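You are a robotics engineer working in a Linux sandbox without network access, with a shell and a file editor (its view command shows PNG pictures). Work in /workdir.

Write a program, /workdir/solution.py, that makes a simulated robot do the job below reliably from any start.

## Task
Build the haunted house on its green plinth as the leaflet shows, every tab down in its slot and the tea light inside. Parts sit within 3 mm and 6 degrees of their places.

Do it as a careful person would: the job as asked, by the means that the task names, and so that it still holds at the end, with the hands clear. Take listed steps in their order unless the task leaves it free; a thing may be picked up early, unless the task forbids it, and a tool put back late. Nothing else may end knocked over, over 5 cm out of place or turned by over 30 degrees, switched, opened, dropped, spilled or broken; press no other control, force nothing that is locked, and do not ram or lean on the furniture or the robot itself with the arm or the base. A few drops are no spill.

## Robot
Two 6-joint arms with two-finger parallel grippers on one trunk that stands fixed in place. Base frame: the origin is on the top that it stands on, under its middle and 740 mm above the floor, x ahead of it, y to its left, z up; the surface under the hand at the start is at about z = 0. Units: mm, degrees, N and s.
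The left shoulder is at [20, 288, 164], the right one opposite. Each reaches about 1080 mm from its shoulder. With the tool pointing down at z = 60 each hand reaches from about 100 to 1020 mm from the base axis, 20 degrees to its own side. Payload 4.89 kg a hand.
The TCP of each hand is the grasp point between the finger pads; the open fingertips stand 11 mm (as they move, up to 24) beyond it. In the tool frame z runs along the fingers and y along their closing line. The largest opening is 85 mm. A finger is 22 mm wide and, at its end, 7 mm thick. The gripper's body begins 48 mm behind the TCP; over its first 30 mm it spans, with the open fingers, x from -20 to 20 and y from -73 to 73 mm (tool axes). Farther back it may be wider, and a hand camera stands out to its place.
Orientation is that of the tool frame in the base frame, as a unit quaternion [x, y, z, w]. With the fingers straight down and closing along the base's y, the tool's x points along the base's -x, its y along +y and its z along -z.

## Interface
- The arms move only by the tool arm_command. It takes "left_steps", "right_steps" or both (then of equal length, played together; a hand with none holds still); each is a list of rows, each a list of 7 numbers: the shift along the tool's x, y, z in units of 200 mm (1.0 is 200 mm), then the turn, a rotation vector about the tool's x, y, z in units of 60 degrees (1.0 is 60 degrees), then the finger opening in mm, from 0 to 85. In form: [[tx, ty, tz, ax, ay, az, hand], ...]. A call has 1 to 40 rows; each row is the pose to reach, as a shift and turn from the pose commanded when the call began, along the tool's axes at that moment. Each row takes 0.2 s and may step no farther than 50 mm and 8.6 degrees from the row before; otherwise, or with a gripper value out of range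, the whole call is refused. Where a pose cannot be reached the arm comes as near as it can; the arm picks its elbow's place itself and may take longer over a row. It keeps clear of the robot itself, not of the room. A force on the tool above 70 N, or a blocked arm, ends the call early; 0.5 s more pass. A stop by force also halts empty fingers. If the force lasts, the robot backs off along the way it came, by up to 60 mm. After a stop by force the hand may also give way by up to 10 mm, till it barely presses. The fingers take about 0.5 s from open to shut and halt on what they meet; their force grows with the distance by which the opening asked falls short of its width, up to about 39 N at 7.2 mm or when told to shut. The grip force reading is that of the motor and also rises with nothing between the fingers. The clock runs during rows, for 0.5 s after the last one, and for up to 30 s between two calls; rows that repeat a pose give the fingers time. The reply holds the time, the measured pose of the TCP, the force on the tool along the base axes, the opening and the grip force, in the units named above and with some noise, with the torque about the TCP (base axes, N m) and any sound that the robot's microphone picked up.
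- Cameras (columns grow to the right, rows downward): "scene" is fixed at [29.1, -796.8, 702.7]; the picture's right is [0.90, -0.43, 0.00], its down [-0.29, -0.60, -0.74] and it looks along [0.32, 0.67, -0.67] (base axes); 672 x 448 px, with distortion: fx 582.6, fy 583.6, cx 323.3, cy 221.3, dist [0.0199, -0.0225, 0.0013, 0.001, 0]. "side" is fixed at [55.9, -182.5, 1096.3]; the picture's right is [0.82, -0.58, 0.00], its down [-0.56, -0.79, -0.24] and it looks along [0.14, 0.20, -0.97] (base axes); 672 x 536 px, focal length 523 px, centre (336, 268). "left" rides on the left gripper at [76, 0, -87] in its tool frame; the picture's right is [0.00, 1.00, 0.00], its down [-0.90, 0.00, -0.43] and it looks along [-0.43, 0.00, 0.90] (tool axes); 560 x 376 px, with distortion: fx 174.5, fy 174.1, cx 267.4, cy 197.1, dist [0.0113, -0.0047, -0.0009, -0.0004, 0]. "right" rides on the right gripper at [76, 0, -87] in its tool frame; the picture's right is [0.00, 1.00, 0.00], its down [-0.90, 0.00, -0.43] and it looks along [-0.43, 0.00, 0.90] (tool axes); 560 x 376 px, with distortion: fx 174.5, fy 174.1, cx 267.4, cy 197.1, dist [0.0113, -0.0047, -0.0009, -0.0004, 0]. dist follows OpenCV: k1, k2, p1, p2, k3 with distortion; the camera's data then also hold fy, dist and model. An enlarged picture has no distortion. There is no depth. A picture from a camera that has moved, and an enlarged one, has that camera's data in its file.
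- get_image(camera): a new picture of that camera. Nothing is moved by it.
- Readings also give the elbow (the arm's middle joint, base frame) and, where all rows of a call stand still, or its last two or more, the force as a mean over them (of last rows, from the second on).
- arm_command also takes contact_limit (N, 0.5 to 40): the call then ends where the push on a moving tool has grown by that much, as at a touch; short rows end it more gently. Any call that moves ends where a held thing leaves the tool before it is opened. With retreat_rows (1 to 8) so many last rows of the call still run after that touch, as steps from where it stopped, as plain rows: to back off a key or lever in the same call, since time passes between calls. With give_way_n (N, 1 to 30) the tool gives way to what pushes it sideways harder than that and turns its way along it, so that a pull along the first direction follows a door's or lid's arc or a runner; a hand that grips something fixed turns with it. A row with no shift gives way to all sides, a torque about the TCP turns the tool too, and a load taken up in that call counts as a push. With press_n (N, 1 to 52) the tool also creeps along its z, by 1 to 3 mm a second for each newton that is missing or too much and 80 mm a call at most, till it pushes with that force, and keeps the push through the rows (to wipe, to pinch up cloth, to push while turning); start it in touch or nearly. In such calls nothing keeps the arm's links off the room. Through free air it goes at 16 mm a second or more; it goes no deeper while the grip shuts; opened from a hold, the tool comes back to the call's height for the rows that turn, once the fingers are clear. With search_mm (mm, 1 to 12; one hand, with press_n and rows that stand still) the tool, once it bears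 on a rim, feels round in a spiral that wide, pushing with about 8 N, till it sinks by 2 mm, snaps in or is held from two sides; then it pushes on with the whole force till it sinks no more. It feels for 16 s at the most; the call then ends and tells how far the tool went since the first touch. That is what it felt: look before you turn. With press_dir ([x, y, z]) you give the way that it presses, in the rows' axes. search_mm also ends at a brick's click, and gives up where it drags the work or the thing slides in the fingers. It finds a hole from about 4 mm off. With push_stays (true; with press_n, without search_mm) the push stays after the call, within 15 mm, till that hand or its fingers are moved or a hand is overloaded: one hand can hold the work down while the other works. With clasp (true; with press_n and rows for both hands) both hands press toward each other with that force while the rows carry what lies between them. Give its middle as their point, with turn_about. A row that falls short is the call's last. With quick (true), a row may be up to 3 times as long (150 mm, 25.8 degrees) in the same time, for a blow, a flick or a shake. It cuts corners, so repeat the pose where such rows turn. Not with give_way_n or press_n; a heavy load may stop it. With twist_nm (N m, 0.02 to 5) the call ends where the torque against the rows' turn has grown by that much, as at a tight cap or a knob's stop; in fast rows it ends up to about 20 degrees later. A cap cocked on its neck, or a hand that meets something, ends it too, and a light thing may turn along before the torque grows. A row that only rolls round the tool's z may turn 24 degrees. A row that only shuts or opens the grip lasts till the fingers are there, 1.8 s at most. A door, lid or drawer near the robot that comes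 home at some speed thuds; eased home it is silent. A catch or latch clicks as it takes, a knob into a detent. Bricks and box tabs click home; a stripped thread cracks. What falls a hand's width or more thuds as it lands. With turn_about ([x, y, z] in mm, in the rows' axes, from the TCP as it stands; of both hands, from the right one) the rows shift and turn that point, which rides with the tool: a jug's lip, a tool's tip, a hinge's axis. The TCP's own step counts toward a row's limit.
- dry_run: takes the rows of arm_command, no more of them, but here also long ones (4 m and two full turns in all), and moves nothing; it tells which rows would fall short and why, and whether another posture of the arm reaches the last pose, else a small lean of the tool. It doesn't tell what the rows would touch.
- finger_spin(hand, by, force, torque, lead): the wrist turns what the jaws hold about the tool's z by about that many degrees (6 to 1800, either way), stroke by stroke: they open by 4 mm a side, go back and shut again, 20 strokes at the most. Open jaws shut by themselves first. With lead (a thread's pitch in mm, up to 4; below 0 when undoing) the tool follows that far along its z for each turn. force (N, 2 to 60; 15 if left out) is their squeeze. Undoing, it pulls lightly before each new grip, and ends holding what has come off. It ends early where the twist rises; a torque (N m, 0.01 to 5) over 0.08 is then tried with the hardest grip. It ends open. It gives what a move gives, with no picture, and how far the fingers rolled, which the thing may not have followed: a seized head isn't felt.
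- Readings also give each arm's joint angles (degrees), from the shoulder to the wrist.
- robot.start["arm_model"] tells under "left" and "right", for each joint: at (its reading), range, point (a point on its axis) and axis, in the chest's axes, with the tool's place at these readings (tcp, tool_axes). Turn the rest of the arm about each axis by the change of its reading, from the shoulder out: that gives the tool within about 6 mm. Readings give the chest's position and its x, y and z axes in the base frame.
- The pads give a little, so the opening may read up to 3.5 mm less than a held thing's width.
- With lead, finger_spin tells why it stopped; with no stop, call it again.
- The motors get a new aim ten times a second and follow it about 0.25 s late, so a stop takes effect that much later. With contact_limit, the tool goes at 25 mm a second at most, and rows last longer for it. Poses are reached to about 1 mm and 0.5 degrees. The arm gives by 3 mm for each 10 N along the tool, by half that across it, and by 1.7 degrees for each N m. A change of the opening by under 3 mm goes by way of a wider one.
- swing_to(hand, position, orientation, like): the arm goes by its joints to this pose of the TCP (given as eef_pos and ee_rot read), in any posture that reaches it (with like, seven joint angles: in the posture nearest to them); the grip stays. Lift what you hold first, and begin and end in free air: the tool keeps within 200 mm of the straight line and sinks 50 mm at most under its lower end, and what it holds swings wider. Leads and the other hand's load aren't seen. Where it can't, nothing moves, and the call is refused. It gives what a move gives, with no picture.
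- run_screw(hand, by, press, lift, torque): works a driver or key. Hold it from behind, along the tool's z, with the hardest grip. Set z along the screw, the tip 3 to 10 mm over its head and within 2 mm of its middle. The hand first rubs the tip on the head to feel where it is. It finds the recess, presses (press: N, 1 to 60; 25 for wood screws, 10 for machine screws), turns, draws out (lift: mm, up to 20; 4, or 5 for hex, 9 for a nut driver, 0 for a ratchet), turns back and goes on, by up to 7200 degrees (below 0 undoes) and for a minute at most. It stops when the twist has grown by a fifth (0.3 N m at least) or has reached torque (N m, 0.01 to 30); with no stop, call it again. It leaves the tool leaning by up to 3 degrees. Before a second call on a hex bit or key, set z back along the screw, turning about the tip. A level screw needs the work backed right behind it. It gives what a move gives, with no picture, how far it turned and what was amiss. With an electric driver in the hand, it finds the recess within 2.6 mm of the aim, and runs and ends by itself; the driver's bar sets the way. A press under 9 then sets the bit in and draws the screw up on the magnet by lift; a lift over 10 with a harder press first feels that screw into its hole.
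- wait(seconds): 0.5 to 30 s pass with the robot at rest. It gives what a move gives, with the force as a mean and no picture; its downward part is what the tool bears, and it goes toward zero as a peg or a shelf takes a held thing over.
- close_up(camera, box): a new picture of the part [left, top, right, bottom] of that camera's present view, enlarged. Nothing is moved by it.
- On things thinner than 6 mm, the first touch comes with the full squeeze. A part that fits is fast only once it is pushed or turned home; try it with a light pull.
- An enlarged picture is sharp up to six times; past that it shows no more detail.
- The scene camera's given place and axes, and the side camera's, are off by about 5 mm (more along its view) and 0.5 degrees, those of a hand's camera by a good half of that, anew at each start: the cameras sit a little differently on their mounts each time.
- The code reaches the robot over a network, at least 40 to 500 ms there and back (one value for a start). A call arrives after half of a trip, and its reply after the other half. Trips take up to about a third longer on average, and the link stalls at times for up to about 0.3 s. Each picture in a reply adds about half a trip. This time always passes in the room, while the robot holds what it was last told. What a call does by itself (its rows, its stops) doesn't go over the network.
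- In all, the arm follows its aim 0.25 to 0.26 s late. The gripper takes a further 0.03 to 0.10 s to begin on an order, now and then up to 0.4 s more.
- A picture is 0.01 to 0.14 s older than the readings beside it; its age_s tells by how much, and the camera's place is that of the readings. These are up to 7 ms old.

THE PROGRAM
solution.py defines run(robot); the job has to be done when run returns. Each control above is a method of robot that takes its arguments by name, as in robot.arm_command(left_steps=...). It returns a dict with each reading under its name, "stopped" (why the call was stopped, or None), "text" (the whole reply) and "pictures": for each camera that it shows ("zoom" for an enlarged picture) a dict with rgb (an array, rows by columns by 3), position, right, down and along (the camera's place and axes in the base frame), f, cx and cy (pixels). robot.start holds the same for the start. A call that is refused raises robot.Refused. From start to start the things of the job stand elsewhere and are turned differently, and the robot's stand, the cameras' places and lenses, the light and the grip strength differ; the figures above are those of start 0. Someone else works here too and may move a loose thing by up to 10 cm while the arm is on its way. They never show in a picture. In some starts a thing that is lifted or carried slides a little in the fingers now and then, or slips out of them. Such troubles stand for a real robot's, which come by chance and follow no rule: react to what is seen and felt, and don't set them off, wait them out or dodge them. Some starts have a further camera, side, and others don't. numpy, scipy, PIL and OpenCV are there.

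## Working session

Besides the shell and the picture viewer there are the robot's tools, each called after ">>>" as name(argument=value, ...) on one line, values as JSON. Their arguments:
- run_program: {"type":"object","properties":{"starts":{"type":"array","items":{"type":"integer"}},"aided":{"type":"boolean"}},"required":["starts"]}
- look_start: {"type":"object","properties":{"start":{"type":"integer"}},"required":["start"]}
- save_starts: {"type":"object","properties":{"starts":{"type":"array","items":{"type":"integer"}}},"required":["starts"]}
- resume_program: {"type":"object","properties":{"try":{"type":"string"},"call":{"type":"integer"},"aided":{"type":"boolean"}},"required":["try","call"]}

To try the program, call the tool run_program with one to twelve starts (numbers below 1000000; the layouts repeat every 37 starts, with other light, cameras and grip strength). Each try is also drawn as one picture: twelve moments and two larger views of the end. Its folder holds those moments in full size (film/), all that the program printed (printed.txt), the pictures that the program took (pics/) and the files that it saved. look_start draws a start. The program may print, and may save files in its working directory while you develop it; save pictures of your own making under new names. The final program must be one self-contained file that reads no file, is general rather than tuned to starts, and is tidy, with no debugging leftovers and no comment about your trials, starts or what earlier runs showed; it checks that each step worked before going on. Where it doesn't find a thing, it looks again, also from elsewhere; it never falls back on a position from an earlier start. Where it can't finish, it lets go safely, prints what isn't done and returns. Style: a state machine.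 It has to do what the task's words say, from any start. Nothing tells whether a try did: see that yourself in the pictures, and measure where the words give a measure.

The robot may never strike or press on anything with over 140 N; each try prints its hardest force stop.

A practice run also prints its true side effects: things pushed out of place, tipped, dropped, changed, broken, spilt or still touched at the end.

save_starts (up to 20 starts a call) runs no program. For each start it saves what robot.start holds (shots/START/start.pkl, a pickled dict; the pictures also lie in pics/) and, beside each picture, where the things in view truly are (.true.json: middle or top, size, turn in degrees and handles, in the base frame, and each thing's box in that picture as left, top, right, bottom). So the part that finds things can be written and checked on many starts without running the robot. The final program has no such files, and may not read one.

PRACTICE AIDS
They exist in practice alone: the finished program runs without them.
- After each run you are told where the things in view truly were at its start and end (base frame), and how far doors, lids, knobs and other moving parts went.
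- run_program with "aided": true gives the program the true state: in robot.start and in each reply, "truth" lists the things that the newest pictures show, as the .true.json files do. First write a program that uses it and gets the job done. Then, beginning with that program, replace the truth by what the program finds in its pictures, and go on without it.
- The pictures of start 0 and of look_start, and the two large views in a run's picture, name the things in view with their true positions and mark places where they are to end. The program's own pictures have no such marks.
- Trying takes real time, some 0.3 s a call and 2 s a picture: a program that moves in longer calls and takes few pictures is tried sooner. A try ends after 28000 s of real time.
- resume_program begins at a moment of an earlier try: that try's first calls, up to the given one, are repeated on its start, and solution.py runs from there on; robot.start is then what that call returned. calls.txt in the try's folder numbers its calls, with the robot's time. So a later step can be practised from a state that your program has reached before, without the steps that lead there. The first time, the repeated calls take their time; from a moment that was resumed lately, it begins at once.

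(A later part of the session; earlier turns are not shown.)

```bash
cd /workdir; ls; ls src dev runs; wc -l src/*.py; cat dev/build.py; cat dev/hook.py
```

```text
dev
pics
runs
shots
solution.py
src
start0
dev:
base.py
bench.py
build.py
e1.py
e10.py
e11.py
e12.py
e2.py
e3.py
e4.py
e5.py
e6.py
e7.py
e8.py
e9.py
fake.py
hook.py
lib.py
mos.py
off.py
show.py
sm.py
sub.py
util.py

runs:
003_start0
004_start0
005_start0
006_start3
007_start3
008_start3
009_start3
010_start3
010_start5
011_start3
012_start0
012_start13
012_start19
012_start23
012_start25
012_start8
013_start13
014_start0
015_start0
015_start1
015_start2
015_start4
016_start4
017_start1
017_start6
018_start6
019_start13
019_start24
019_start34
019_start6
020_start10
020_start16
020_start24
020_start34

src:
p1_geometry.py
p2_kit.py
p3_vision.py
p4_model.py
p5_hand.py
p6_scene.py
p7_grasp.py
p8_finder.py
p9_build.py
  221 src/p1_geometry.py
   88 src/p2_kit.py
  314 src/p3_vision.py
  135 src/p4_model.py
  117 src/p5_hand.py
  205 src/p6_scene.py
  237 src/p7_grasp.py
  188 src/p8_finder.py
  295 src/p9_build.py
 1800 total
# build.py [hook] ["OPT dict"]  -> solution.py
import sys,glob
src=''.join(open(p).read() for p in sorted(glob.glob('/workdir/src/p*.py')))
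for a in sys.argv[1:]:
    src+='\n\n'+(open(a).read() if a.endswith('.py') else 'OPT=dict(%s)\n'%a)
compile(src,'s','exec')
open('/workdir/solution.py','w').write(src)
import pickle, time, sys, traceback
np.set_printoptions(precision=2,suppress=True,linewidth=200)
DEV=dict(t=0,pics=[],truth={},calls=0,state='')
def say(*a):
    with open('log.txt','a') as f: print('%5.0f c%d'%(DEV['t'],DEV['calls']),*a,file=f)
class Spy:
    def __init__(s,r): s.r=r; s.start=r.start; s.Refused=r.Refused
    def __getattr__(s,n):
        f=getattr(s.r,n)
        def g(**k):
            r=f(**k); DEV['calls']+=1; DEV['t']=r.get('time_s',DEV['t'])
            if r.get('truth'):
                for t in r['truth']: DEV['truth'][t['name']]=t
            if n=='close_up': DEV['z']=r['pictures']['zoom']
            extra=[l for l in r['text'].split('\n') if not l.startswith(('left_','right_','chest','time_s','truth','stopped in')) and 'joints allow' not in l] if n!='close_up' else []
            if r.get('stopped') or extra and 'every row is in reach' not in extra: say('      !',n,{a:b for a,b in k.items() if 'steps' not in a and a!='press_dir'},r.get('stopped'),'|'.join(extra)[:300])
            return r
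        return g
_photo=Hand.photograph
def photograph(self,*a,**k):
    p=_photo(self,*a,**k); z=DEV['z']; p.number=len(DEV['pics']); DEV['pics'].append(1)
    e=dict(tag=DEV['state'],hand=self.name,data=dict(z,rgb=cv2.imencode('.png',np.asarray(z['rgb']))[1]),tool=p.tool,spheres=p.spheres,mount=self.camera.mount,wood=self.camera.wood)
    with open('pics.pkl','ab') as f: pickle.dump(e,f)
    return p
Hand.photograph=photograph
_fit=fit
def name_of(shape):
    for k in STEPS:
        if k.shape.prisms[0].outline is shape.prisms[0].outline: return k.name
    return 'leaflet' if shape is LEAFLET else 'plinth' if shape.prisms[0] is PLINTH.prisms[0] else 'holder'
def fit(shape,guess,pictures,spread,others=(),*a,**k):
    t=time.process_time(); m=_fit(shape,guess,pictures,spread,others,*a,**k)
    if len(pictures)<4: say('    fit',name_of(shape),[p.number for p in pictures],'sup %.2f/%.2f n%d'%(m.support,m.sharpness,m.count),'at',m.pose[:3,3].round(1),'yaw %.1f tilt %.1f'%(yaw_of(m.pose),tilt_of(m.pose)),'d',untwist(inverse(guess)@m.pose).round(1))
    with open('fits.pkl','ab') as f: pickle.dump(dict(name=name_of(shape),frame=shape.prisms[0].frame,guess=guess,pose=m.pose,spread=spread,support=m.support,sharpness=m.sharpness,count=m.count,pics=[p.number for p in pictures],tools=[p.tool for p in pictures],mounts=[p.camera.mount for p in pictures],others=[(name_of(b.shape),b.pose) for b in others],state=DEV['state']),f)
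    return m
_find=Finder.find
def find(self,pictures,shape,last,*a):
    t=time.process_time(); m=_find(self,pictures,shape,last,*a)
    say('    find',name_of(shape),'%d-%d'%(pictures[0].number,pictures[-1].number),'sup %.2f/%.2f n%d'%(m.support,m.sharpness,m.count),*(() if m.pose is None else ('at',Body(shape,m.pose).centre.round(1),'yaw %.1f tilt %.1f'%(yaw_of(m.pose),tilt_of(m.pose)))),'' if last is None or m.pose is None else 'moved %.1f'%length(m.pose[:3,3]-last[:3,3]),'%.1fs'%(time.process_time()-t))
    return m
Finder.find=find
def snapshot(b):
    sc=b.scene
    return dict(table=sc.table,stands=[(h.pose,{k.name:v for k,v in h.seats.items()}) for h in sc.stands],parts={k.name:p.pose for k,p in sc.parts.items()},leaflet=sc.leaflet.pose,cloths=[c.pose for c in sc.cloths],overviews=b.finder.overviews,
      hands=[dict(mount=h.camera.mount,wood=h.camera.wood,pose=h.pose,aim=h.aim,grip=h.grip,opening=h.opening,load=h.load and h.load.pose) for h in b.hands],kind=b.kind and b.kind.name,hand=b.hand and b.hand.name,grasp=b.grasp and vars(b.grasp),variant=b.variant,flags=(b.finder.calibrated,b.watched,b.reviewed,b.tries_in_hand),dropped=set(DEV.get('dropped',())))
def restore(b,s):
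    sc=b.scene; K={k.name:k for k in STEPS}
    sc.table=s['table']; sc.leaflet.pose=s['leaflet']; sc.wall.pose=None if s['leaflet'] is None else shift(s['leaflet'][0,3]); b.finder.overviews=s['overviews']; DEV['dropped']=set(s['dropped'])
    for h,p in zip(sc.cloths,s['cloths']): h.pose=p
    for h,(p,seats) in zip(sc.stands,s['stands']): h.pose=p; h.seats={K[n]:v for n,v in seats.items()}
    for n,p in s['parts'].items(): sc.parts[K[n]].pose=p
    b.kind=K.get(s['kind']); b.variant=s['variant']; b.finder.calibrated,b.watched,b.reviewed,b.tries_in_hand=s['flags']; b.grasp=s['grasp'] and Grasp(**s['grasp'])
    for h,d in zip(b.hands,s['hands']):
        h.camera.mount,h.camera.wood,h.pose,h.aim,h.grip,h.opening=d['mount'],d['wood'],d['pose'],d['aim'],d['grip'],d['opening']
        h.load=None if d['load'] is None else Body(b.kind.shape,d['load'])
        if h.name==s['hand']: b.hand=h
def wrap(name):
    f=getattr(Builder,name)
    def g(self):
        DEV['state']=name+' '+(self.kind.name if self.kind else ''); say(DEV['state'].upper())
        with open('states.pkl','ab') as o: pickle.dump(dict(call=DEV['calls'],state=name,npics=len(DEV['pics']),**snapshot(self)),o)
        try: r=f(self)
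        except Setback as e:
            say('  SETBACK',e); DEV.setdefault('setbacks',[]).append('%s: %s'%(DEV['state'],e))
            if len(DEV['setbacks'])>OPT.get('most',12): print('DEV ABORT',DEV['setbacks']); return State.DONE
            raise
        if name=='survey': say('  mounts',[untwist(inverse(CAMERA_MOUNT)@h.camera.mount) for h in self.hands],'plinth',self.scene.plinth.pose[:3,3],'leaflet',untwist(self.scene.leaflet.pose).round(),'cloths',[None if c.pose is None else c.pose[:2,3] for c in self.scene.cloths])
        if name=='check' and OPT.get('until')==self.kind.name: return State.DONE
        return r
    setattr(Builder,name,g)
for st in State:
    if st is not State.DONE: wrap(st.name.lower())
def wrap_plan(name):
    f=getattr(Planner,name)
    def plan(self,*a,**k):
        t=time.process_time(); p=f(self,*a,**k)
        if p: say('  '+name,p.hand.name,'direct' if p.direct else 'indirect','cost %.1f w%d o%d d%d'%(p.cost,p.grasp.width,p.grasp.opening,p.grasp.depth),'tcp',p.grasp.pose[:3,3].round(1),'along',p.grasp.pose[:3,2],'at',(p.pose@p.grasp.pose)[:3,3].round(),'lean %d'%(180-tilt_of(p.pose@p.grasp.pose)),'%.1fs'%(time.process_time()-t))
        return p
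    setattr(Planner,name,plan)
wrap_plan('picking'); wrap_plan('handover')
_cmd=Hand.command
def command(self,poses,**o):
    b=DEV['b']; grip=self.grip
    if self.load and self is b.hand and DEV['state'].startswith('carry') and b.kind.name in OPT.get('drop',()) and b.kind.name not in DEV.setdefault('dropped',set()) and len(poses)>3:
        DEV['dropped'].add(b.kind.name); n=max(1,int(len(poses)*DEV['random'].uniform(*OPT.get('when',(0,.7))))); poses=poses[:n+1]
        rows=self.rows(poses)
        for r in rows[-2:]: r[-1]=min(85.,self.opening+14.)
        r=self.robot.arm_command(**{self.name+'_steps':rows}); self.read(r); self.aim=self.pose; say('  DEV DROP at',self.pose[:3,3])
        poses=[self.aim]*4
    try: r=_cmd(self,poses,**o)
    finally:
        if DEV['state'].startswith('seat') and self.load: say('    ',{k:v for k,v in o.items() if k!='press_dir'},'off',b.offset(),'F',self.force,'open',self.opening)
        if DEV['state'].startswith(('pick','hand_over')) and grip==0 and len(poses)==3: say('     shut',self.name,self.opening,'F',self.force,self.other.force)
    if not r and 'press_n' not in o: say('      short',self.name,untwist(inverse(poses[-1])@self.pose),self.pose[:3,3],self.force)
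    return r
Hand.command=command
OPT={}
def run(robot):
    b=DEV['b']=Builder(Spy(robot)); DEV['random']=np.random.default_rng(int(abs(b.hands[0].pose[0,3])*10)+OPT.get('seed',0))
    if 'resume' in OPT:
        R=OPT['resume']; f=open(R[0],'rb')
        while True:
            s=pickle.load(f)
            if s['call']==R[1] and (len(R)<3 or s['state']==R[2]): break
        restore(b,s); DEV['calls']=s['call']; Builder.survey=lambda self,old=Builder.survey: (setattr(Builder,'survey',old),State[s['state'].upper()])[1]
    b.run()
    print('setbacks:',DEV.get('setbacks',[]))
```

```bash
cd /workdir; cat src/p1_geometry.py src/p2_kit.py
```

```text
"""Builds the haunted house on its plinth, in the order of the leaflet.

The hand cameras find the kit by matching its shapes and calibrate themselves on the plinth. Each part is then
taken through a state machine: locate, plan, pick, inspect in the hand, place, check.

Poses are 4 x 4 matrices in the base frame; lengths are in mm and angles in degrees.
"""
import copy
import functools
import itertools
from collections import Counter
from contextlib import suppress
from dataclasses import dataclass, field, replace
from enum import Enum, auto

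import cv2
import numpy as np
from scipy.ndimage import gaussian_filter1d
from scipy.optimize import least_squares
from scipy.spatial.distance import cdist
from scipy.spatial.transform import Rotation


# ----------------------------------------------------------------------------------------------------------------------
# Geometry
# ----------------------------------------------------------------------------------------------------------------------

def shift(x=0.0, y=0.0, z=0.0):
    pose = np.eye(4)
    pose[:3, 3] = x, y, z
    return pose


def turn(x=0.0, y=0.0, z=0.0):
    """The rotation with this rotation vector."""
    pose = np.eye(4)
    pose[:3, :3] = Rotation.from_rotvec([x, y, z], degrees=True).as_matrix()
    return pose


def twist(six):
    return shift(*six[:3]) @ turn(*six[3:])


def untwist(pose):
    return np.r_[pose[:3, 3], Rotation.from_matrix(pose[:3, :3]).as_rotvec(degrees=True)]


def inverse(pose):
    return np.linalg.inv(pose)


def apply(pose, points):
    return np.asarray(points, float) @ pose[:3, :3].T + pose[:3, 3]


def dot(a, b):
    return np.einsum("...i,...i->...", a, b)


def length(vectors):
    return np.sqrt(dot(vectors, vectors))


def unit(vectors):
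    return vectors / np.maximum(length(vectors), 1e-9)[..., None]


def yaw_of(pose):
    return np.degrees(np.arctan2(pose[1, 0], pose[0, 0]))


def tilt_of(pose):
    """The angle between a pose's z axis and the upright."""
    return np.degrees(np.arccos(np.clip(pose[2, 2], -1, 1)))


def at_height(pose, z):
    return shift(z=z - pose[2, 3]) @ pose


def segment_distance(points, a, b):
    along = np.clip(dot(points - a, b - a) / np.maximum(dot(b - a, b - a), 1e-9), 0, 1)
    return length(points - a - along[..., None] * (b - a))


def rectangle(width, height, x=0.0, z=0.0):
    return np.array([(-1, -1), (1, -1), (1, 1), (-1, 1)]) * (width / 2, height / 2) + (x, z)


def arc(radius, start=0, end=345, count=24, x=0.0, z=0.0):
    angles = np.radians(np.linspace(start, end, count))
    return [(x + radius * np.cos(a), z + radius * np.sin(a)) for a in angles]


def mirrored(right_half):
    """A whole outline, from its right half listed upward."""
    return list(right_half) + [(-x, z) for x, z in reversed(right_half) if abs(x) > 1e-6]


LEVEL = turn(x=-90)  # lays a prism's outline into the x-y plane


class Prism:
    """An anticlockwise outline in the x-z plane of a frame, extruded evenly along y, with dark marks on its faces."""

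    MARGIN = 30.0

    def __init__(self, outline, depth, colour=None, frame=np.eye(4), marks=()):
        self.outline = np.array(outline, float)
        self.marks = [np.array(mark, float)[::-1] for mark in marks]
        self.half, self.colour, self.frame = depth / 2, colour, frame
        low, high = self.outline.min(0), self.outline.max(0)
        self.low, self.high = np.array([low[0], -self.half, low[1]]), np.array([high[0], self.half, high[1]])
        self.origin, self.cell = low - self.MARGIN, max(1.0, (high - low).max() / 200)
        axes = [np.arange(a, b + self.MARGIN, self.cell) for a, b in zip(self.origin, high)]
        grid = np.stack(np.meshgrid(*axes, indexing="ij"), -1)
        nearest, inside = np.full(grid.shape[:2], np.inf), np.zeros(grid.shape[:2], bool)
        for a, b in zip(self.outline, np.roll(self.outline, -1, 0)):
            nearest = np.minimum(nearest, segment_distance(grid, a, b))
            if a[1] != b[1]:
                crossing = a[0] + (grid[..., 1] - a[1]) * (b[0] - a[0]) / (b[1] - a[1])
                inside ^= ((a[1] > grid[..., 1]) != (b[1] > grid[..., 1])) & (grid[..., 0] < crossing)
        self.field = np.where(inside, -nearest, nearest)

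    def moved(self, pose):
        prism = copy.copy(self)
        prism.frame = pose @ self.frame
        return prism

    def outline_distance(self, points):
        cells = (points[..., ::2] - self.origin) / self.cell
        kept = np.clip(cells, 0, np.array(self.field.shape) - 1.001)
        i, j = kept[..., 0].astype(int), kept[..., 1].astype(int)
        s, t = kept[..., 0] - i, kept[..., 1] - j
        near = self.field[i, j] * (1 - t) + self.field[i, j + 1] * t
        far = self.field[i + 1, j] * (1 - t) + self.field[i + 1, j + 1] * t
        return np.maximum(near * (1 - s) + far * s, np.where(length(cells - kept) > 0,
                          length(np.maximum(np.maximum(self.low - points, points - self.high), 0)[..., ::2]), -np.inf))

    def distance(self, points):
        """Signed distance of points in the prism's own frame."""
        flat, deep = self.outline_distance(points), np.abs(points[..., 1]) - self.half
        return np.hypot(np.maximum(flat, 0), np.maximum(deep, 0)) + np.minimum(np.maximum(flat, deep), 0)

    def hides(self, eye, points):
        """Which points, in the prism's own frame, it hides from the eye."""
        rays = eye - points
        rays[np.abs(rays) < 1e-6] = 1e-6
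        a, b = (self.low + 0.3 - points) / rays, (self.high - 0.3 - points) / rays
        enter, leave = np.maximum(np.minimum(a, b).max(1), 0), np.minimum(np.maximum(a, b).min(1), 1)
        hidden = enter < leave
        steps = np.linspace(enter[hidden], leave[hidden], 24).T
        probes = points[hidden, None] + steps[..., None] * rays[hidden, None]
        hidden[hidden] = self.outline_distance(probes).min(1) < -0.4
        return hidden

    def edges(self):
        """Rows of point, tangent and the normals of the two faces that meet there, in the frame of the shape."""
        rows, y = [], np.array([0.0, 1.0, 0.0])
        spacing = np.clip(length(self.high - self.low) / 45, 1.5, 4.0)
        for ring in [self.outline, *self.marks]:
            corners = np.insert(ring, 1, 0.0, axis=1)
            spans = np.roll(corners, -1, 0) - corners
            normals = np.cross(y, unit(spans))
            for corner, span, normal, before in zip(corners, spans, normals, np.roll(normals, 1, 0)):
                count = max(1, round(length(span) / spacing))
                for side, k in itertools.product((-1, 1), range(count)):
                    rows.append([corner + span * (k + 0.5) / count + side * self.half * y, unit(span), side * y, normal])
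                if ring is self.outline and np.cross(normal, before)[1] > 1e-3:
                    count = max(1, round(2 * self.half / spacing))
                    rows += [[corner + self.half * (2 * (k + 0.5) / count - 1) * y, y, before, normal]
                             for k in range(count)]
        rows = np.array(rows) @ self.frame[:3, :3].T
        rows[:, 0] += self.frame[:3, 3]
        return rows


class Shape:
    """A solid made of prisms."""

    def __init__(self, *prisms):
        self.prisms = prisms
        edges = [prism.edges() for prism in prisms]
        self.edges = np.concatenate(edges)
        self.colours = np.concatenate([[prism.colour] * len(rows) for prism, rows in zip(prisms, edges)])
        self.points = self.edges[:, 0]
        self.centre = (self.points.min(0) + self.points.max(0)) / 2
        self.radius = length(self.points - self.centre).max()

    def moved(self, pose):
        return Shape(*(prism.moved(pose) for prism in self.prisms))

    def distance(self, points):
        return np.min([prism.distance(apply(inverse(prism.frame), points)) for prism in self.prisms], 0)

    def hides(self, eye, points):
        frames = [inverse(prism.frame) for prism in self.prisms]
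        return np.any([prism.hides(apply(f, eye), apply(f, points)) for prism, f in zip(self.prisms, frames)], 0)


@dataclass(eq=False)
class Body:
    """A shape at a pose."""
    shape: Shape
    pose: np.ndarray = None

    @property
    def centre(self):
        return apply(self.pose, self.shape.centre)

    @property
    def points(self):
        return apply(self.pose, self.shape.points)

    def distance(self, points):
        return self.shape.distance(apply(inverse(self.pose), points))

    def hides(self, eye, points):
        back = inverse(self.pose)
        return self.shape.hides(apply(back, eye), apply(back, points))


# ----------------------------------------------------------------------------------------------------------------------
# The kit. A panel's frame lies in the middle of its shoulder line: x across it, y through it and z up.
# ----------------------------------------------------------------------------------------------------------------------

THICKNESS, TAB_DEPTH, SLOT_PLAY = 5.0, 13.0, 0.5
PLINTH_TOP, HOLDER_TOP, RING_HEIGHT = 24.0, 16.0, 5.0


@dataclass(eq=False)
class Kind:
    """A kind of part, and its place in the frame of the plinth's top."""
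    name: str
    shape: Shape
    seat: np.ndarray
    holds: list  # prisms whose two flat faces the fingers can squeeze
    tab: float = 0.0  # half the length of its tab
    symmetry: int = 2  # in how many turns about its z axis it is the same

    def variants(self, pose):
        return np.array([pose @ turn(z=360 * k / self.symmetry) for k in range(self.symmetry)])

    def rests(self):
        """Ways in which the part may have come to lie: on the table, or flat on a holder or the plinth."""
        turns = [turn(x=angle) for angle in (0, 40, 70, 90, 110, 145)] + [turn(x=45) @ turn(y=90), turn(y=135)]
        flat = turn(x=90 * bool(self.tab))
        for pose, height in [*((pose, 2.0) for pose in turns), (flat, HOLDER_TOP), (flat, PLINTH_TOP)]:
            points = apply(pose, self.shape.points)
            yield shift(*-points[:, :2].mean(0), height - points[:, 2].min()) @ pose


def panel(name, colour, tab, outline, seat, edges=(), marks=()):
    """A flat part with a tab. Edges lists width, lower and upper end of the stretches where its sides are parallel."""
    foot = [(-tab, 0), (-tab, 1.5 - TAB_DEPTH), (1.5 - tab, -TAB_DEPTH), (tab - 1.5, -TAB_DEPTH),
            (tab, 1.5 - TAB_DEPTH), (tab, 0)]
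    face = Prism(foot + list(outline), THICKNESS, colour, marks=marks)
    sides = [Prism(rectangle(THICKNESS, high - low, 0, (low + high) / 2), width, frame=turn(z=90))
             for width, low, high in [(2 * tab, 1.5 - TAB_DEPTH, 0), *edges]]
    return Kind(name, Shape(face), seat, [face, *sides], tab)


GABLE_OUTLINE = mirrored([(45, 0), (45, 70), (0, 115)])
WALL_OUTLINE = mirrored([(34, 0), (34, 68)])
TREE_OUTLINE = mirrored([(23.5, 0), (7.4, 19.5), (6.4, 38), (20.3, 50.5), (28, 73.5), (25, 74.7), (16.7, 54), (5.6, 46),
                         (4.2, 68), (14.7, 85), (12, 87), (3.6, 76), (2.8, 88)])
GHOST_OUTLINE = mirrored([(19, 0), (16.5, 28), (25.6, 35.7), (26, 40.2), (22.3, 42.7), (15.7, 39.2)]
                         + [(14.9 * x, 46 + 17 * z) for x, z in arc(1, 0, 90, 6)])
GHOST_FACE = [np.multiply(arc(1, 0, 324, 10), size) + middle
              for size, middle in (((3, 4.5), (-6, 48)), ((3, 4.5), (6, 48)), ((3.5, 5), (0, 33)))]
DOORWAY = np.array(list(itertools.product((-9, -5, 5, 9), (-3, 3), range(4, 30, 4))), float)
CROSS = mirrored([(2, 12), (2, 26), (8, 26), (8, 30), (2, 30), (2, 36)])
STONE_OUTLINE = mirrored([(17, 0)] + arc(17, 0, 90, 7, z=28))
FENCE_OUTLINE = [(33, 0), (33, 7)] + [(x + dx, z) for x in (26, 13, 0, -13, -26)
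                                      for dx, z in ((4, 7), (4, 28), (0, 35), (-4, 28), (-4, 7))] + [(-33, 7), (-33, 0)]
CREST = Prism(mirrored([(40, 4), (40, 25), (30, 18.5), (20, 25), (10, 18.5), (0, 25)]), THICKNESS, "orange", turn(z=90))
SLOPE = Prism(rectangle(78, 104, 39), 4.4, frame=turn(y=45) @ shift(z=2.2) @ LEVEL)

TEA_LIGHT = Kind("tea light", Shape(Prism(arc(18.5), 17, "white", shift(z=8.5) @ LEVEL),
                                    Prism(arc(3.3, 0, 315, 8), 10, None, shift(z=26) @ LEVEL)),
                 shift(-22, 24), [Prism(rectangle(6, 17, 0, 8.5), 37), Prism(rectangle(4, 6, 0, 24.5), 7.5)],
                 symmetry=36)
BACK_GABLE = panel("back gable", "purple", 18, GABLE_OUTLINE, shift(-22, 61.5))
LEFT_WALL = panel("left side wall", "purple", 22, WALL_OUTLINE, shift(-64.5, 24) @ turn(z=90), [(68, 0, 68)])
RIGHT_WALL = panel("right side wall", "purple", 22, WALL_OUTLINE, shift(20.5, 24) @ turn(z=90), [(68, 0, 68)])
DOOR_GABLE = panel("door gable", "purple", 28, GABLE_OUTLINE, shift(-22, -13.5))
ROOF = Kind("roof", Shape(Prism(mirrored([(0, 0), (55.5, -55.5), (61.5, -55.5), (0, 6.2)]), 104, "dark"), CREST),
            shift(-22, 24, 115), [CREST, SLOPE])
GHOST = panel("ghost", "white", 14, GHOST_OUTLINE, shift(68, -12), [(37, 0, 12)], GHOST_FACE)
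TREE = panel("tree", "dark", 16, TREE_OUTLINE, shift(73, 45))
FENCE = panel("fence", "orange", 25, FENCE_OUTLINE, shift(-58, -60), [(60, 8, 28), (66, 0, 7)])
GRAVESTONE = panel("gravestone", "grey", 11.5, STONE_OUTLINE, shift(35, -60), [(34, 0, 29)], [CROSS])
STEPS = [TEA_LIGHT, BACK_GABLE, LEFT_WALL, RIGHT_WALL, DOOR_GABLE, ROOF, GHOST, TREE, FENCE, GRAVESTONE]


def slot(kind):
    corners = np.c_[rectangle(2 * kind.tab + SLOT_PLAY, THICKNESS + SLOT_PLAY), np.zeros(4)]
    return apply(kind.seat, corners)[:, :2]


PLINTH = Shape(
    Prism(rectangle(210, 160), PLINTH_TOP, "green", shift(z=-PLINTH_TOP / 2) @ LEVEL,
          [slot(kind) for kind in STEPS if kind.tab]),
    Prism(arc(23), RING_HEIGHT, None, TEA_LIGHT.seat @ shift(z=RING_HEIGHT / 2) @ LEVEL))
HOLDER = Shape(Prism(rectangle(300, 120), HOLDER_TOP, None, shift(z=-HOLDER_TOP / 2) @ LEVEL))
HOLDER_SEATS = [
    {BACK_GABLE: shift(-100, 37), DOOR_GABLE: shift(20, 37), LEFT_WALL: shift(20, -37), RIGHT_WALL: shift(-100, -37)},
    {TREE: shift(35, 37), GHOST: shift(118, 37), FENCE: shift(38, -37), GRAVESTONE: shift(120, -37)}]
```

```bash
cd /workdir; cat src/p3_vision.py src/p4_model.py
```

```text
# ----------------------------------------------------------------------------------------------------------------------
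# Vision
# ----------------------------------------------------------------------------------------------------------------------

LEAST_SUPPORT, LEAST_COUNT = 0.55, 12
CELL = 4.0
TABLE_X, TABLE_Y = np.arange(40, 580, CELL), np.arange(-680, 680, CELL)


def step_up(value, at, width):
    return 0.5 + 0.5 * np.tanh((value - at) / width)


def sample(image, pixels):
    pixels = pixels.astype(np.float32)
    return cv2.remap(image, pixels[..., 0], pixels[..., 1], cv2.INTER_LINEAR, borderMode=cv2.BORDER_REPLICATE)


def behind(spheres, eye, points):
    """Which points are hidden from the eye by spheres, given as rows of centre and radius."""
    rays, centres = points - eye, spheres[:, :3] - eye
    along = unit(rays) @ centres.T
    hidden = (along > 0) & (along < length(rays)[:, None])
    hidden &= dot(centres, centres) - along ** 2 < (spheres[:, 3] + 1) ** 2
    return hidden[:, length(centres) > 35].any(1)


@dataclass(eq=False)
class Camera:
    """What is known of a hand camera: its pose on the tool, and the colour in which it shows the table's wood."""
    mount: np.ndarray
    wood: np.ndarray = field(default_factory=lambda: np.array([185.0, 140.0, 95.0]))


class Picture:
    """An enlarged picture, with the tool's pose and the robot's spheres at the time when it was taken."""

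    def __init__(self, data, camera, tool, spheres):
        self.rgb = np.asarray(data["rgb"], np.float32)
        self.focal, self.centre = data["f"], np.array([data["cx"], data["cy"]]) - 0.5
        self.size = np.array(self.rgb.shape[1::-1])
        self.camera, self.tool, self.spheres = camera, tool, spheres
        self._layers = {}

    @property
    def pose(self):
        return self.tool @ self.camera.mount

    def project(self, points, pose=None):
        local = apply(inverse(self.pose if pose is None else pose), points)
        return self.centre + self.focal * local[..., :2] / np.maximum(local[..., 2:], 1.0)

    def shows(self, points, border=3):
        """Which points lie within the picture and not behind the robot."""
        pixels = self.project(points)
        shown = ((pixels > border) & (pixels < self.size - 1 - border)).all(-1)
        shown[shown] = ~behind(self.spheres, self.pose[:3, 3], points[shown])
        return shown

    def likeness_at(self, colour, points, bodies):
        """How well the picture fits a colour at those of the points that neither robot nor bodies hide."""
        seen = self.shows(points) & ~np.any([body.hides(self.pose[:3, 3], points) for body in bodies], 0)
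        return self.read(colour, 0, self.project(points)[None])[0, seen, 3]

    def mask(self, bodies):
        """An image that is 0 where the bodies may show, and 1 elsewhere."""
        mask = np.ones(self.rgb.shape[:2], np.float32)
        for body in bodies:
            if self.shows(body.points).any():
                cv2.fillConvexPoly(mask, cv2.convexHull(self.project(body.points).astype(np.int32)), 0.0)
        return cv2.erode(mask, np.ones((5, 5)))

    def likeness(self, colour):
        """How well each pixel fits a colour, from 0 to 1."""
        balanced = cv2.GaussianBlur(self.rgb, (0, 0), 0.7) * (np.array([185, 140, 95]) / self.camera.wood)
        r, g, b = np.log(balanced + 6).transpose(2, 0, 1)
        neutral = step_up(b - r, -0.42, 0.08) * step_up(g - b, -0.2, 0.06) * step_up(r - g, -0.1, 0.05)
        return {"green": lambda: step_up(g - np.maximum(r, b), 0.1, 0.06),
                "purple": lambda: step_up(b - g, 0.22, 0.08) * step_up(r - g, 0.05, 0.06),
                "orange": lambda: step_up(r - g, 0.55, 0.07) * step_up(g - b, 0.2, 0.1),
                "dark": lambda: np.maximum(step_up(-np.maximum(r, b), -3.75, 0.15), neutral * step_up(-g, -4.65, 0.12)),
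                "grey": lambda: neutral * step_up(g, 3.9, 0.15),
                "white": lambda: neutral * step_up(g, 4.5, 0.15),
                None: lambda: np.ones_like(g)}[colour]()

    def _layer(self, colour, blur):
        """Three channels of tone and one of likeness to a colour, as bytes; the more blurred, the smaller."""
        if (colour, blur) not in self._layers:
            if blur:
                shrink = max(int(blur / 1.4), 1)
                layer = cv2.resize(self._layer(colour, 0), self.size // shrink, interpolation=cv2.INTER_AREA)
                layer = cv2.GaussianBlur(layer, (0, 0), blur / shrink)
            else:
                layer = np.rint(255 * np.dstack([np.sqrt(self.rgb / 255), self.likeness(colour)])).astype(np.uint8)
            self._layers[colour, blur] = layer
        return self._layers[colour, blur]

    def read(self, colour, blur, pixels):
        """Tone and likeness to a colour at a grid of pixels, from 0 to 1."""
        layer = self._layer(colour, blur)
        return sample(layer, (pixels + 0.5) * (layer.shape[1::-1] / self.size) - 0.5) * np.float32(1 / 255)


class Sight:
    """The edges of a body that a picture shows, and how they move in it when the body moves in its own frame."""

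    def __init__(self, picture, body, others):
        self.picture, eye, axes = picture, picture.pose[:3, 3], body.pose[:3, :3]
        points = body.points
        tangents, first, second = (body.shape.edges[:, k] @ axes.T for k in (1, 2, 3))
        faces = np.c_[dot(first, eye - points), dot(second, eye - points)] > 0
        seen = faces.any(1) & picture.shows(points) & (np.abs(dot(tangents, unit(eye - points))) < 0.995)
        seen &= ~faces.all(1) | (dot(first, second) < 0.9)
        for other in [body, *others]:
            if seen.any() and segment_distance(other.centre, eye, body.centre) < other.shape.radius + body.shape.radius:
                seen[seen] = ~other.hides(eye, points[seen])
        self.local, self.colours = body.shape.points[seen], body.shape.colours[seen]
        self.outline = ~faces[seen].all(1)
        self.scale = picture.focal / max(apply(inverse(picture.pose), body.centre)[2], 30.0)
        points = points[seen]
        self.pixels = picture.project(points)

        def motion(direction):
            return (picture.project(points + 0.01 * direction) - self.pixels) / 0.01

        self.tangents = unit(motion(tangents[seen]))
        normals = self.tangents[:, ::-1] * (1, -1)
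        outward = motion(second[seen] + first[seen] * self.outline[:, None])
        self.normals = normals * np.where(dot(normals, outward) < 0, -1, 1)[:, None]
        turns = [np.radians(np.cross(axis, points - body.pose[:3, 3])) for axis in axes.T]
        self.jacobian = np.stack([motion(direction) for direction in [*axes.T, *turns]])

    def _read(self, pixels, blur):
        """The layers at pixels whose last but one axis runs over the edge points."""
        values = np.zeros(pixels.shape[:-1] + (4,), np.float32)
        for colour in set(self.colours):
            chosen = self.colours == colour
            values[:, chosen] = self.picture.read(colour, blur, pixels[:, chosen])
        return values

    def agreement(self, moves, blur_mm):
        """For each small move of the body, how much contrast and right colour its edges would lie on."""
        blur = 2 ** (round(2 * np.log2(np.clip(blur_mm * self.scale, 0.7, 16))) / 2)
        pixels = self.pixels + np.tensordot(moves, self.jacobian, 1)
        inner, outer = (self._read(pixels + side * (blur + 0.5) * self.normals, blur) for side in (-1, 1))
        contrast = np.tanh(length((inner - outer)[..., :3]) / 0.15)
        return (contrast * (0.3 + 0.7 * inner[..., 3]) + self.outline * (inner - outer)[..., 3]).sum(1)

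    def measure(self, reach_mm):
        """For each edge point, how far along its normal the picture's edge lies (pixels), and how sure that is."""
        reach = max(reach_mm * self.scale, 1.5)
        steps = np.arange(-reach - 4, reach + 4, 0.25)
        lines = self.pixels + steps[:, None, None] * self.normals
        profiles = np.mean([self._read(lines + aside * self.tangents, 0) for aside in (-1.5, 0, 1.5)], 0)
        slope = length(gaussian_filter1d(profiles[..., :3], 3.0, axis=0, order=1)) * 4
        peaks = (slope > np.roll(slope, 1, 0)) & (slope >= np.roll(slope, -1, 0)) & (np.abs(steps) < reach)[:, None]
        strength = peaks * np.tanh(slope / 0.06) * (0.4 + 0.6 * np.roll(profiles[..., 3], 10, 0))
        best = np.clip((strength * np.exp(-(steps[:, None] / reach) ** 2)).argmax(0), 1, len(steps) - 2)
        index = np.arange(len(best))
        before, peak, after = (slope[best + k, index] for k in (-1, 0, 1))
        offsets = steps[best] + 0.125 * np.clip((before - after) / (before - 2 * peak + after - 1e-9), -1, 1)
        return offsets, strength[best, index]


@dataclass
class Match:
    """A fitted pose. Support is the share of its visible outline that the pictures confirm, count the number of
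    points on that outline, and sharpness how exactly all its visible edges lie on those of the pictures."""
    pose: np.ndarray
    support: float = 0.0
    count: int = 0
    sharpness: float = 0.0

    def __bool__(self):
        return bool(self.support > LEAST_SUPPORT and self.count >= LEAST_COUNT)


def sights_of(shape, pose, pictures, others):
    sights = [Sight(picture, Body(shape, pose), others) for picture in pictures]
    return [sight for sight in sights if len(sight.pixels) > 3]


def judge(shape, pose, pictures, others=()):
    """How well the pictures agree with a shape at a pose."""
    found, exact = [[0.0]], [[0.0]]
    for sight in sights_of(shape, pose, pictures, others):
        offsets, strengths = sight.measure(0.8)
        found.append(np.minimum(2 * strengths, 1)[sight.outline])
        exact.append(np.minimum(2 * strengths, 1) * np.exp(-offsets ** 2 / (0.5 + (0.35 * sight.scale) ** 2)))
    found = np.concatenate(found)
    return Match(pose, found.mean(), len(found) - 1, np.concatenate(exact).mean())


def roam(shape, guess, pictures, spread, others, random):
    """A rough fit, by drawing poses ever closer round the best ones so far, in ever sharper pictures."""
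    pose, doubt = guess, np.diag(spread ** 2)
    blur = max(spread[:3].max(), np.radians(spread[3:].max()) * shape.radius / 2) / 2
    while blur > 0.3 and (sights := sights_of(shape, pose, pictures, others)):
        count = sum(len(sight.pixels) for sight in sights)
        moved, mean = untwist(inverse(guess) @ pose), np.zeros(6)
        for _ in range(4):
            moves = random.multivariate_normal(mean, doubt, 300)
            score = sum(sight.agreement(moves, blur) for sight in sights) / count
            best = moves[np.argsort(0.004 * (((moves + moved) / spread) ** 2).sum(1) - score)[:30]]
            mean, doubt = best.mean(0), 0.25 * doubt + 0.75 * np.cov(best.T)
        pose, blur, doubt = pose @ twist(mean), blur / 2, 2 * doubt + np.diag((spread / 12) ** 2)
    return pose


def polish(shape, guess, pose, pictures, spread, others):
    """Takes a nearly right pose to where its edges lie best on those of the pictures."""
    for reach in (1.5, 1.0, 0.7):
        sights = sights_of(shape, pose, pictures, others)
        if not sights:
            break
        rows = np.concatenate([dot(sight.jacobian, sight.normals).T for sight in sights])
        offsets, weights = np.concatenate([sight.measure(reach) for sight in sights], 1)
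        moved, move = untwist(inverse(guess) @ pose), np.zeros(6)
        for width in (3.0, 1.5, 0.7, 0.5, 0.5):
            weighted = rows.T * weights ** 2 / (1 + ((offsets - rows @ move) / width) ** 2)
            move = np.linalg.solve(weighted @ rows + np.diag(spread ** -2.0), weighted @ offsets - moved / spread ** 2)
        pose = pose @ twist(move)
    return judge(shape, pose, pictures, others)


def fit(shape, guess, pictures, spread, others=(), reaches=(0.35, 0.7, 1.0, 1.0)):
    """Fits a shape's edges to pictures. Spread is the guess's doubt along and about the shape's own axes."""
    spread, random = np.maximum(spread, 1e-3), np.random.default_rng(0)
    rough = [guess, *(roam(shape, guess, pictures, reach * spread, others, random) for reach in reaches)]
    matches = [polish(shape, guess, pose, pictures, spread, others) for pose in rough]
    return max(matches, key=lambda m: m.sharpness - 0.003 * ((untwist(inverse(guess) @ m.pose) / spread) ** 2).sum())


def calibrate(plinth, pictures, cameras):
    """Corrects the plinth's pose and the cameras' mounts from all pictures together; says whether that worked."""
    spread = np.r_[8, 8, 4, 0.3, 0.3, 3, np.tile([3, 3, 3, 0.4, 0.4, 0.4], len(cameras))]
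    seen = []
    for picture in pictures:
        match = fit(PLINTH, plinth.pose, [picture], np.array([6, 6, 5, 0.5, 0.5, 2]))
        if match:
            sight = Sight(picture, Body(PLINTH, match.pose), ())
            offsets, weights = sight.measure(0.8)
            weights /= (1 + (offsets / 0.5) ** 2) * np.sqrt(len(weights) / 20)
            seen.append((sight, sight.pixels + offsets[:, None] * sight.normals, weights))
    if any(sum(sight.picture.camera is camera for sight, _, _ in seen) < 3 for camera in cameras):
        return False

    def unpack(values):
        mounts = {camera: CAMERA_MOUNT @ twist(six) for camera, six in zip(cameras, values[6:].reshape(-1, 6))}
        return plinth.pose @ twist(values[:6]), mounts

    def residuals(values):
        pose, mounts = unpack(values)
        errors = [values / spread]
        for sight, pixels, weights in seen:
            picture = sight.picture
            projected = picture.project(apply(pose, sight.local), picture.tool @ mounts[picture.camera])
            errors.append(weights * dot(projected - pixels, sight.normals))
        return np.concatenate(errors)

    plinth.pose, mounts = unpack(least_squares(residuals, 0 * spread, x_scale=spread).x)
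    for camera in cameras:
        camera.mount = mounts[camera]
    return True


class ColourMap:
    """How much of each colour a set of pictures shows over the table, level by level, apart from known bodies."""

    LEVEL_HEIGHT, BORDER = 6.0, 60

    def __init__(self, pictures, known):
        self.pictures, self._levels = pictures, {}
        self.masks = [picture.mask(known) for picture in pictures]

    def level(self, colour, level):
        if (colour, level) not in self._levels:
            grid = np.stack(np.meshgrid(TABLE_X, TABLE_Y, self.LEVEL_HEIGHT * (level + 0.5), indexing="ij"), -1)[:, :, 0]
            total, count = 0.0, 0.2
            for picture, mask in zip(self.pictures, self.masks):
                pixels = picture.project(grid)
                shown = np.kron(picture.shows(grid[::2, ::2]), np.ones((2, 2)))[:len(grid)] * sample(mask, pixels)
                total, count = total + shown * picture.read(colour, 1.5, pixels)[..., 3], count + shown
            self._levels[colour, level] = np.pad(total / count, self.BORDER).astype(np.float32)
        return self._levels[colour, level]

    def search(self, shape, rest, count):
        """Scores and poses of the best places for a shape that lies as at rest, but shifted and turned on the table."""
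        random, probes = np.random.default_rng(0), []
        coloured = [prism for prism in shape.prisms if prism.colour]
        for prism in coloured:
            inside = apply(prism.frame, random.uniform(prism.low, prism.high, (600, 3)))
            inside = apply(rest, inside[shape.distance(inside) < 0])
            around = apply(prism.frame, random.uniform(prism.low - 16, prism.high + 16, (600, 3)))
            around = apply(rest, around[(shape.distance(around) > 7) & (shape.distance(around) < 16)])
            for points, sign in ((inside, 1), (around, -1)):
                points = points[points[:, 2] > 0][:120 // len(coloured) + 20]
                probes += [(prism.colour, point, sign / len(points) / len(coloured)) for point in points]
        yaws = np.arange(0, 360, np.clip(np.degrees(7 / shape.radius), 3, 20))
        scores = np.zeros((len(yaws), len(TABLE_X), len(TABLE_Y)), np.float32)
        for score, yaw in zip(scores, yaws):
            cells = np.rint(apply(turn(z=yaw), [point for _, point, _ in probes]) / CELL).astype(int) + self.BORDER
            for (colour, point, weight), (i, j, _) in zip(probes, cells):
                level = self.level(colour, int(point[2] // self.LEVEL_HEIGHT))
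                score += weight * level[i:i + len(TABLE_X), j:j + len(TABLE_Y)]
        places = []
        for _ in range(count):
            k, i, j = np.unravel_index(scores.argmax(), scores.shape)
            places.append((float(scores[k, i, j]), shift(TABLE_X[i], TABLE_Y[j]) @ turn(z=yaws[k]) @ rest))
            alike = np.abs((yaws - yaws[k] + 180) % 360 - 180) < (25 if shape.radius > 30 else 181)
            scores[alike, max(i - 6, 0):i + 7, max(j - 6, 0):j + 7] = -1
        return places


# ----------------------------------------------------------------------------------------------------------------------
# The robot's own shape and kinematics
# ----------------------------------------------------------------------------------------------------------------------

UP = np.array([0.0, 0.0, 1.0])
DOWN = turn(y=180)  # the tool with its fingers straight down, closing along y
CAMERA_MOUNT = shift(76, 0, -87) @ turn(y=-25.48) @ turn(z=90)
UPPER_ARM, FOREARM, WRIST_LINK, WRIST_TO_TCP = 425.0, 392.0, 100.0, 242.0
SHOULDER_OFFSET, FOREARM_OFFSET, WRIST_OFFSET = 138.0, 7.0, 134.0
GUARDS, GUARD_RADIUS = np.array([(0, 55, -31), (0, -55, -31), (69, 0, -107)], float), 33.0
POLE = [(np.array([0.0, 0.0, 0.0]), np.array([0.0, 0.0, 90.0]), 55.0),
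        (np.array([0.0, 0.0, 100.0]), np.array([-230.0, 0.0, 900.0]), 35.0)]


def fingertip(opening):
    """How far the fingertips stand beyond the TCP."""
    return np.sqrt(57.5 ** 2 - (opening / 2 - 5.7) ** 2) - 33.0


def gripper_spheres(opening):
    """Rows of centre and radius, in the tool frame, that cover fingers, gripper, camera and the last link."""
    tip, inner = fingertip(opening), opening / 2
    knuckle, coupler = np.array([inner + 24, tip - 53]), np.array([55 + 0.11 * opening, -68 - 0.26 * opening])
    finger = [(x, inner + 3.6, tip - 3.6, 3.6) for x in (-7.5, 0, 7.5)]
    finger += [(x, inner + 6.5, tip - back, 6.8) for x in (-4.5, 4.5) for back in (11, 22, 33)]
    finger += [(x, inner + 8, tip - 47, 9) for x in (-10, 10)]
    finger += [(x, *(knuckle + t * (coupler - knuckle)), 10) for x in (-7, 7) for t in np.linspace(0, 1, 4)]
    finger += [(0, 22, -80, 22), (-44, 6, -96, 16), (-44, 6, -114, 16)]
    trunk = [(0, 0, -64, 20), (80, 0, -100, 21), (55, 0, -117, 11)]
    trunk += [(0, 0, -back, 40) for back in (122, 150, 180, 210, 242, 268)]
    return np.array(finger + [(x, -y, z, r) for x, y, z, r in finger] + trunk, float)


def tool_pose(position, yaw=0.0, lean=(0.0, 0.0)):
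    """The tool pointing down, turned by yaw and then leant by a level rotation vector."""
    return shift(*position) @ turn(*lean) @ turn(z=yaw) @ DOWN


def yaw_and_lean(pose):
    back = -pose[:3, 2]
    lean = unit(np.cross(UP, back)) * np.degrees(np.arccos(np.clip(back[2], -1, 1)))
    return yaw_of(turn(*-lean) @ pose @ DOWN), lean[:2]


def line(start, end, step=25.0, extra_turn=0.0):
    """Poses on the straight way from start to end, the end included; the yaw goes the short way plus extra_turn."""
    (yaw0, lean0), (yaw1, lean1) = yaw_and_lean(start), yaw_and_lean(end)
    change = (yaw1 - yaw0 + 180) % 360 - 180 + extra_turn
    count = int(max(length(end[:3, 3] - start[:3, 3]) / step, (abs(change) + length(lean1 - lean0)) * 6 / step)) + 1
    t = np.arange(1, count + 1)[:, None] / count
    leans = Rotation.from_rotvec(np.c_[lean0 + t * (lean1 - lean0), 0 * t], degrees=True)
    poses = np.tile(np.eye(4), (count, 1, 1))
    poses[:, :3, :3] = (leans * Rotation.from_rotvec(UP * (yaw0 + t * change), degrees=True)).as_matrix() @ DOWN[:3, :3]
    poses[:, :3, 3] = start[:3, 3] + t * (end[:3, 3] - start[:3, 3])
    return poses


class Posture:
    """Where an arm's links are for each of a series of tool poses, elbow up. Side is 1 on the left, -1 on the right."""

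    def __init__(self, side, poses, opening, load=None):
        self.poses = poses = np.reshape(poses, (-1, 4, 4))
        base = np.array([60.0, 420.0 * side, 164.0])
        along = poses[:, :3, 2]
        wrist = poses[:, :3, 3] - WRIST_TO_TCP * along
        reach = np.maximum(length((wrist - base)[:, :2]), WRIST_OFFSET)
        heading = np.arctan2(wrist[:, 1] - base[1], wrist[:, 0] - base[0]) + side * np.arcsin(WRIST_OFFSET / reach)
        ahead = np.stack([np.cos(heading), np.sin(heading), 0 * heading], -1)
        left = np.cross(UP, ahead)
        inward, link = -side * left, unit(np.cross(along, left))
        first_wrist = wrist - WRIST_LINK * link
        out, up = dot(first_wrist - base, ahead), first_wrist[:, 2] - base[2]
        span = np.hypot(out, up)
        rise = np.arctan2(up, out) + np.arccos(np.clip(
            (UPPER_ARM ** 2 + span ** 2 - FOREARM ** 2) / (2 * UPPER_ARM * span), -1, 1))
        elbow = base + UPPER_ARM * (np.cos(rise)[:, None] * ahead + np.sin(rise)[:, None] * UP)
        bend = np.degrees(np.arccos(np.clip(
            (span ** 2 - UPPER_ARM ** 2 - FOREARM ** 2) / (2 * UPPER_ARM * FOREARM), -1, 1)))
        forearm_end = first_wrist - (WRIST_OFFSET - FOREARM_OFFSET) * inward
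        forearm = unit(forearm_end - elbow - FOREARM_OFFSET * inward)
        pitch = (np.degrees(np.arctan2(dot(np.cross(link, forearm), left), dot(link, forearm))) + 180) % 360 - 90
        swing = np.degrees(np.arccos(np.clip(dot(along, inward), -1, 1)))
        self.roll = np.degrees(np.arctan2(dot(poses[:, :3, 1], link), -dot(poses[:, :3, 0], link)))
        self.joint_room = np.min([
            reach - WRIST_OFFSET - 15, 125 - np.abs(np.degrees(heading)), 165 - np.degrees(rise), bend - 15, 158 - bend,
            pitch + 55, 260 - pitch, swing - 20, 160 - swing, 170 - np.abs(self.roll)], 0)

        base = np.broadcast_to(base, wrist.shape)
        shoulder = base + SHOULDER_OFFSET * inward
        self.trunk = [(base - 164 * UP, base + 20 * UP, 60.0), (base, shoulder + 10 * inward, 63.0),
                      (shoulder, elbow + SHOULDER_OFFSET * inward, 52.0)]
        self.limbs = [(elbow + (SHOULDER_OFFSET + 10) * inward, elbow + FOREARM_OFFSET * inward, 60.0),
                      (elbow + FOREARM_OFFSET * inward, forearm_end, 42.0),
                      (forearm_end - 15 * inward, first_wrist, 42.0), (first_wrist - 20 * link, wrist, 42.0)]
        cargo = np.insert(load.points[::4], 3, 2.0, axis=1) if load else np.zeros((0, 4))
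        spheres = np.concatenate([cargo, gripper_spheres(opening)])
        self.hand = np.einsum("nij,sj->nsi", poses[:, :3, :3], spheres[:, :3]) + poses[:, None, :3, 3]
        self.hand_radii = spheres[:, 3]
        self.guards = np.einsum("nij,sj->nsi", poses[:, :3, :3], GUARDS) + poses[:, None, :3, 3]
        self.guarded = [(base - 164 * UP, base - 117 * UP, 72.0), self.trunk[2]]
        links = self.trunk + self.limbs
        counts = [3, 4, 10, 4, 11, 5, 4]
        self.arm = np.concatenate([np.linspace(a, b, n, axis=1) for (a, b, _), n in zip(links, counts)], 1)
        self.arm_radii = np.repeat([radius for _, _, radius in links], counts)
        self.spheres = np.concatenate([self.hand, self.arm], 1)
        self.radii = np.r_[self.hand_radii, self.arm_radii]
        self.moving = np.r_[np.ones(len(spheres), bool), np.arange(sum(counts)) >= counts[0]]
        self.balls = np.c_[self.spheres[0], self.radii][len(cargo):]

    @staticmethod
    def _gap(centres, radii, capsules):
        gaps = [segment_distance(centres, a[..., None, :], b[..., None, :]) - radii - r for a, b, r in capsules]
        return np.min(gaps, (0, 2))

    def _trunk_gap(self, arm):
        """The hand's gap to an arm's trunk. The robot keeps a wide berth there round the fingers and the camera."""
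        return np.minimum(self._gap(self.hand, self.hand_radii, arm.trunk) + 8,
                          self._gap(self.guards, GUARD_RADIUS, arm.guarded))

    def own_room(self):
        """For each pose, what is left of the joints' ranges and of the gaps to the arm's own links and the pole."""
        front = self.hand_radii < 30
        return np.min([3 * self.joint_room, self._trunk_gap(self) - 22,
                       self._gap(self.hand[:, front], self.hand_radii[front], self.limbs[:2]) - 22,
                       self._gap(self.spheres, self.radii, POLE) - 15], 0)

    def gap_to(self, other):
        """For each pose, the gap to another arm that stands in a single posture."""
        links = np.minimum(self._gap(self.spheres, self.radii, other.trunk + other.limbs), self._trunk_gap(other) + 3)
        near = length(self.spheres - other.hand[0].mean(0)) < 400
        gaps = np.full(near.shape, 100.0)
        gaps[near] = (length(self.spheres[near][:, None] - other.hand[0]) - other.hand_radii).min(1)
        return np.minimum(links, (gaps - np.where(near, self.radii, 0)).min(1))
```

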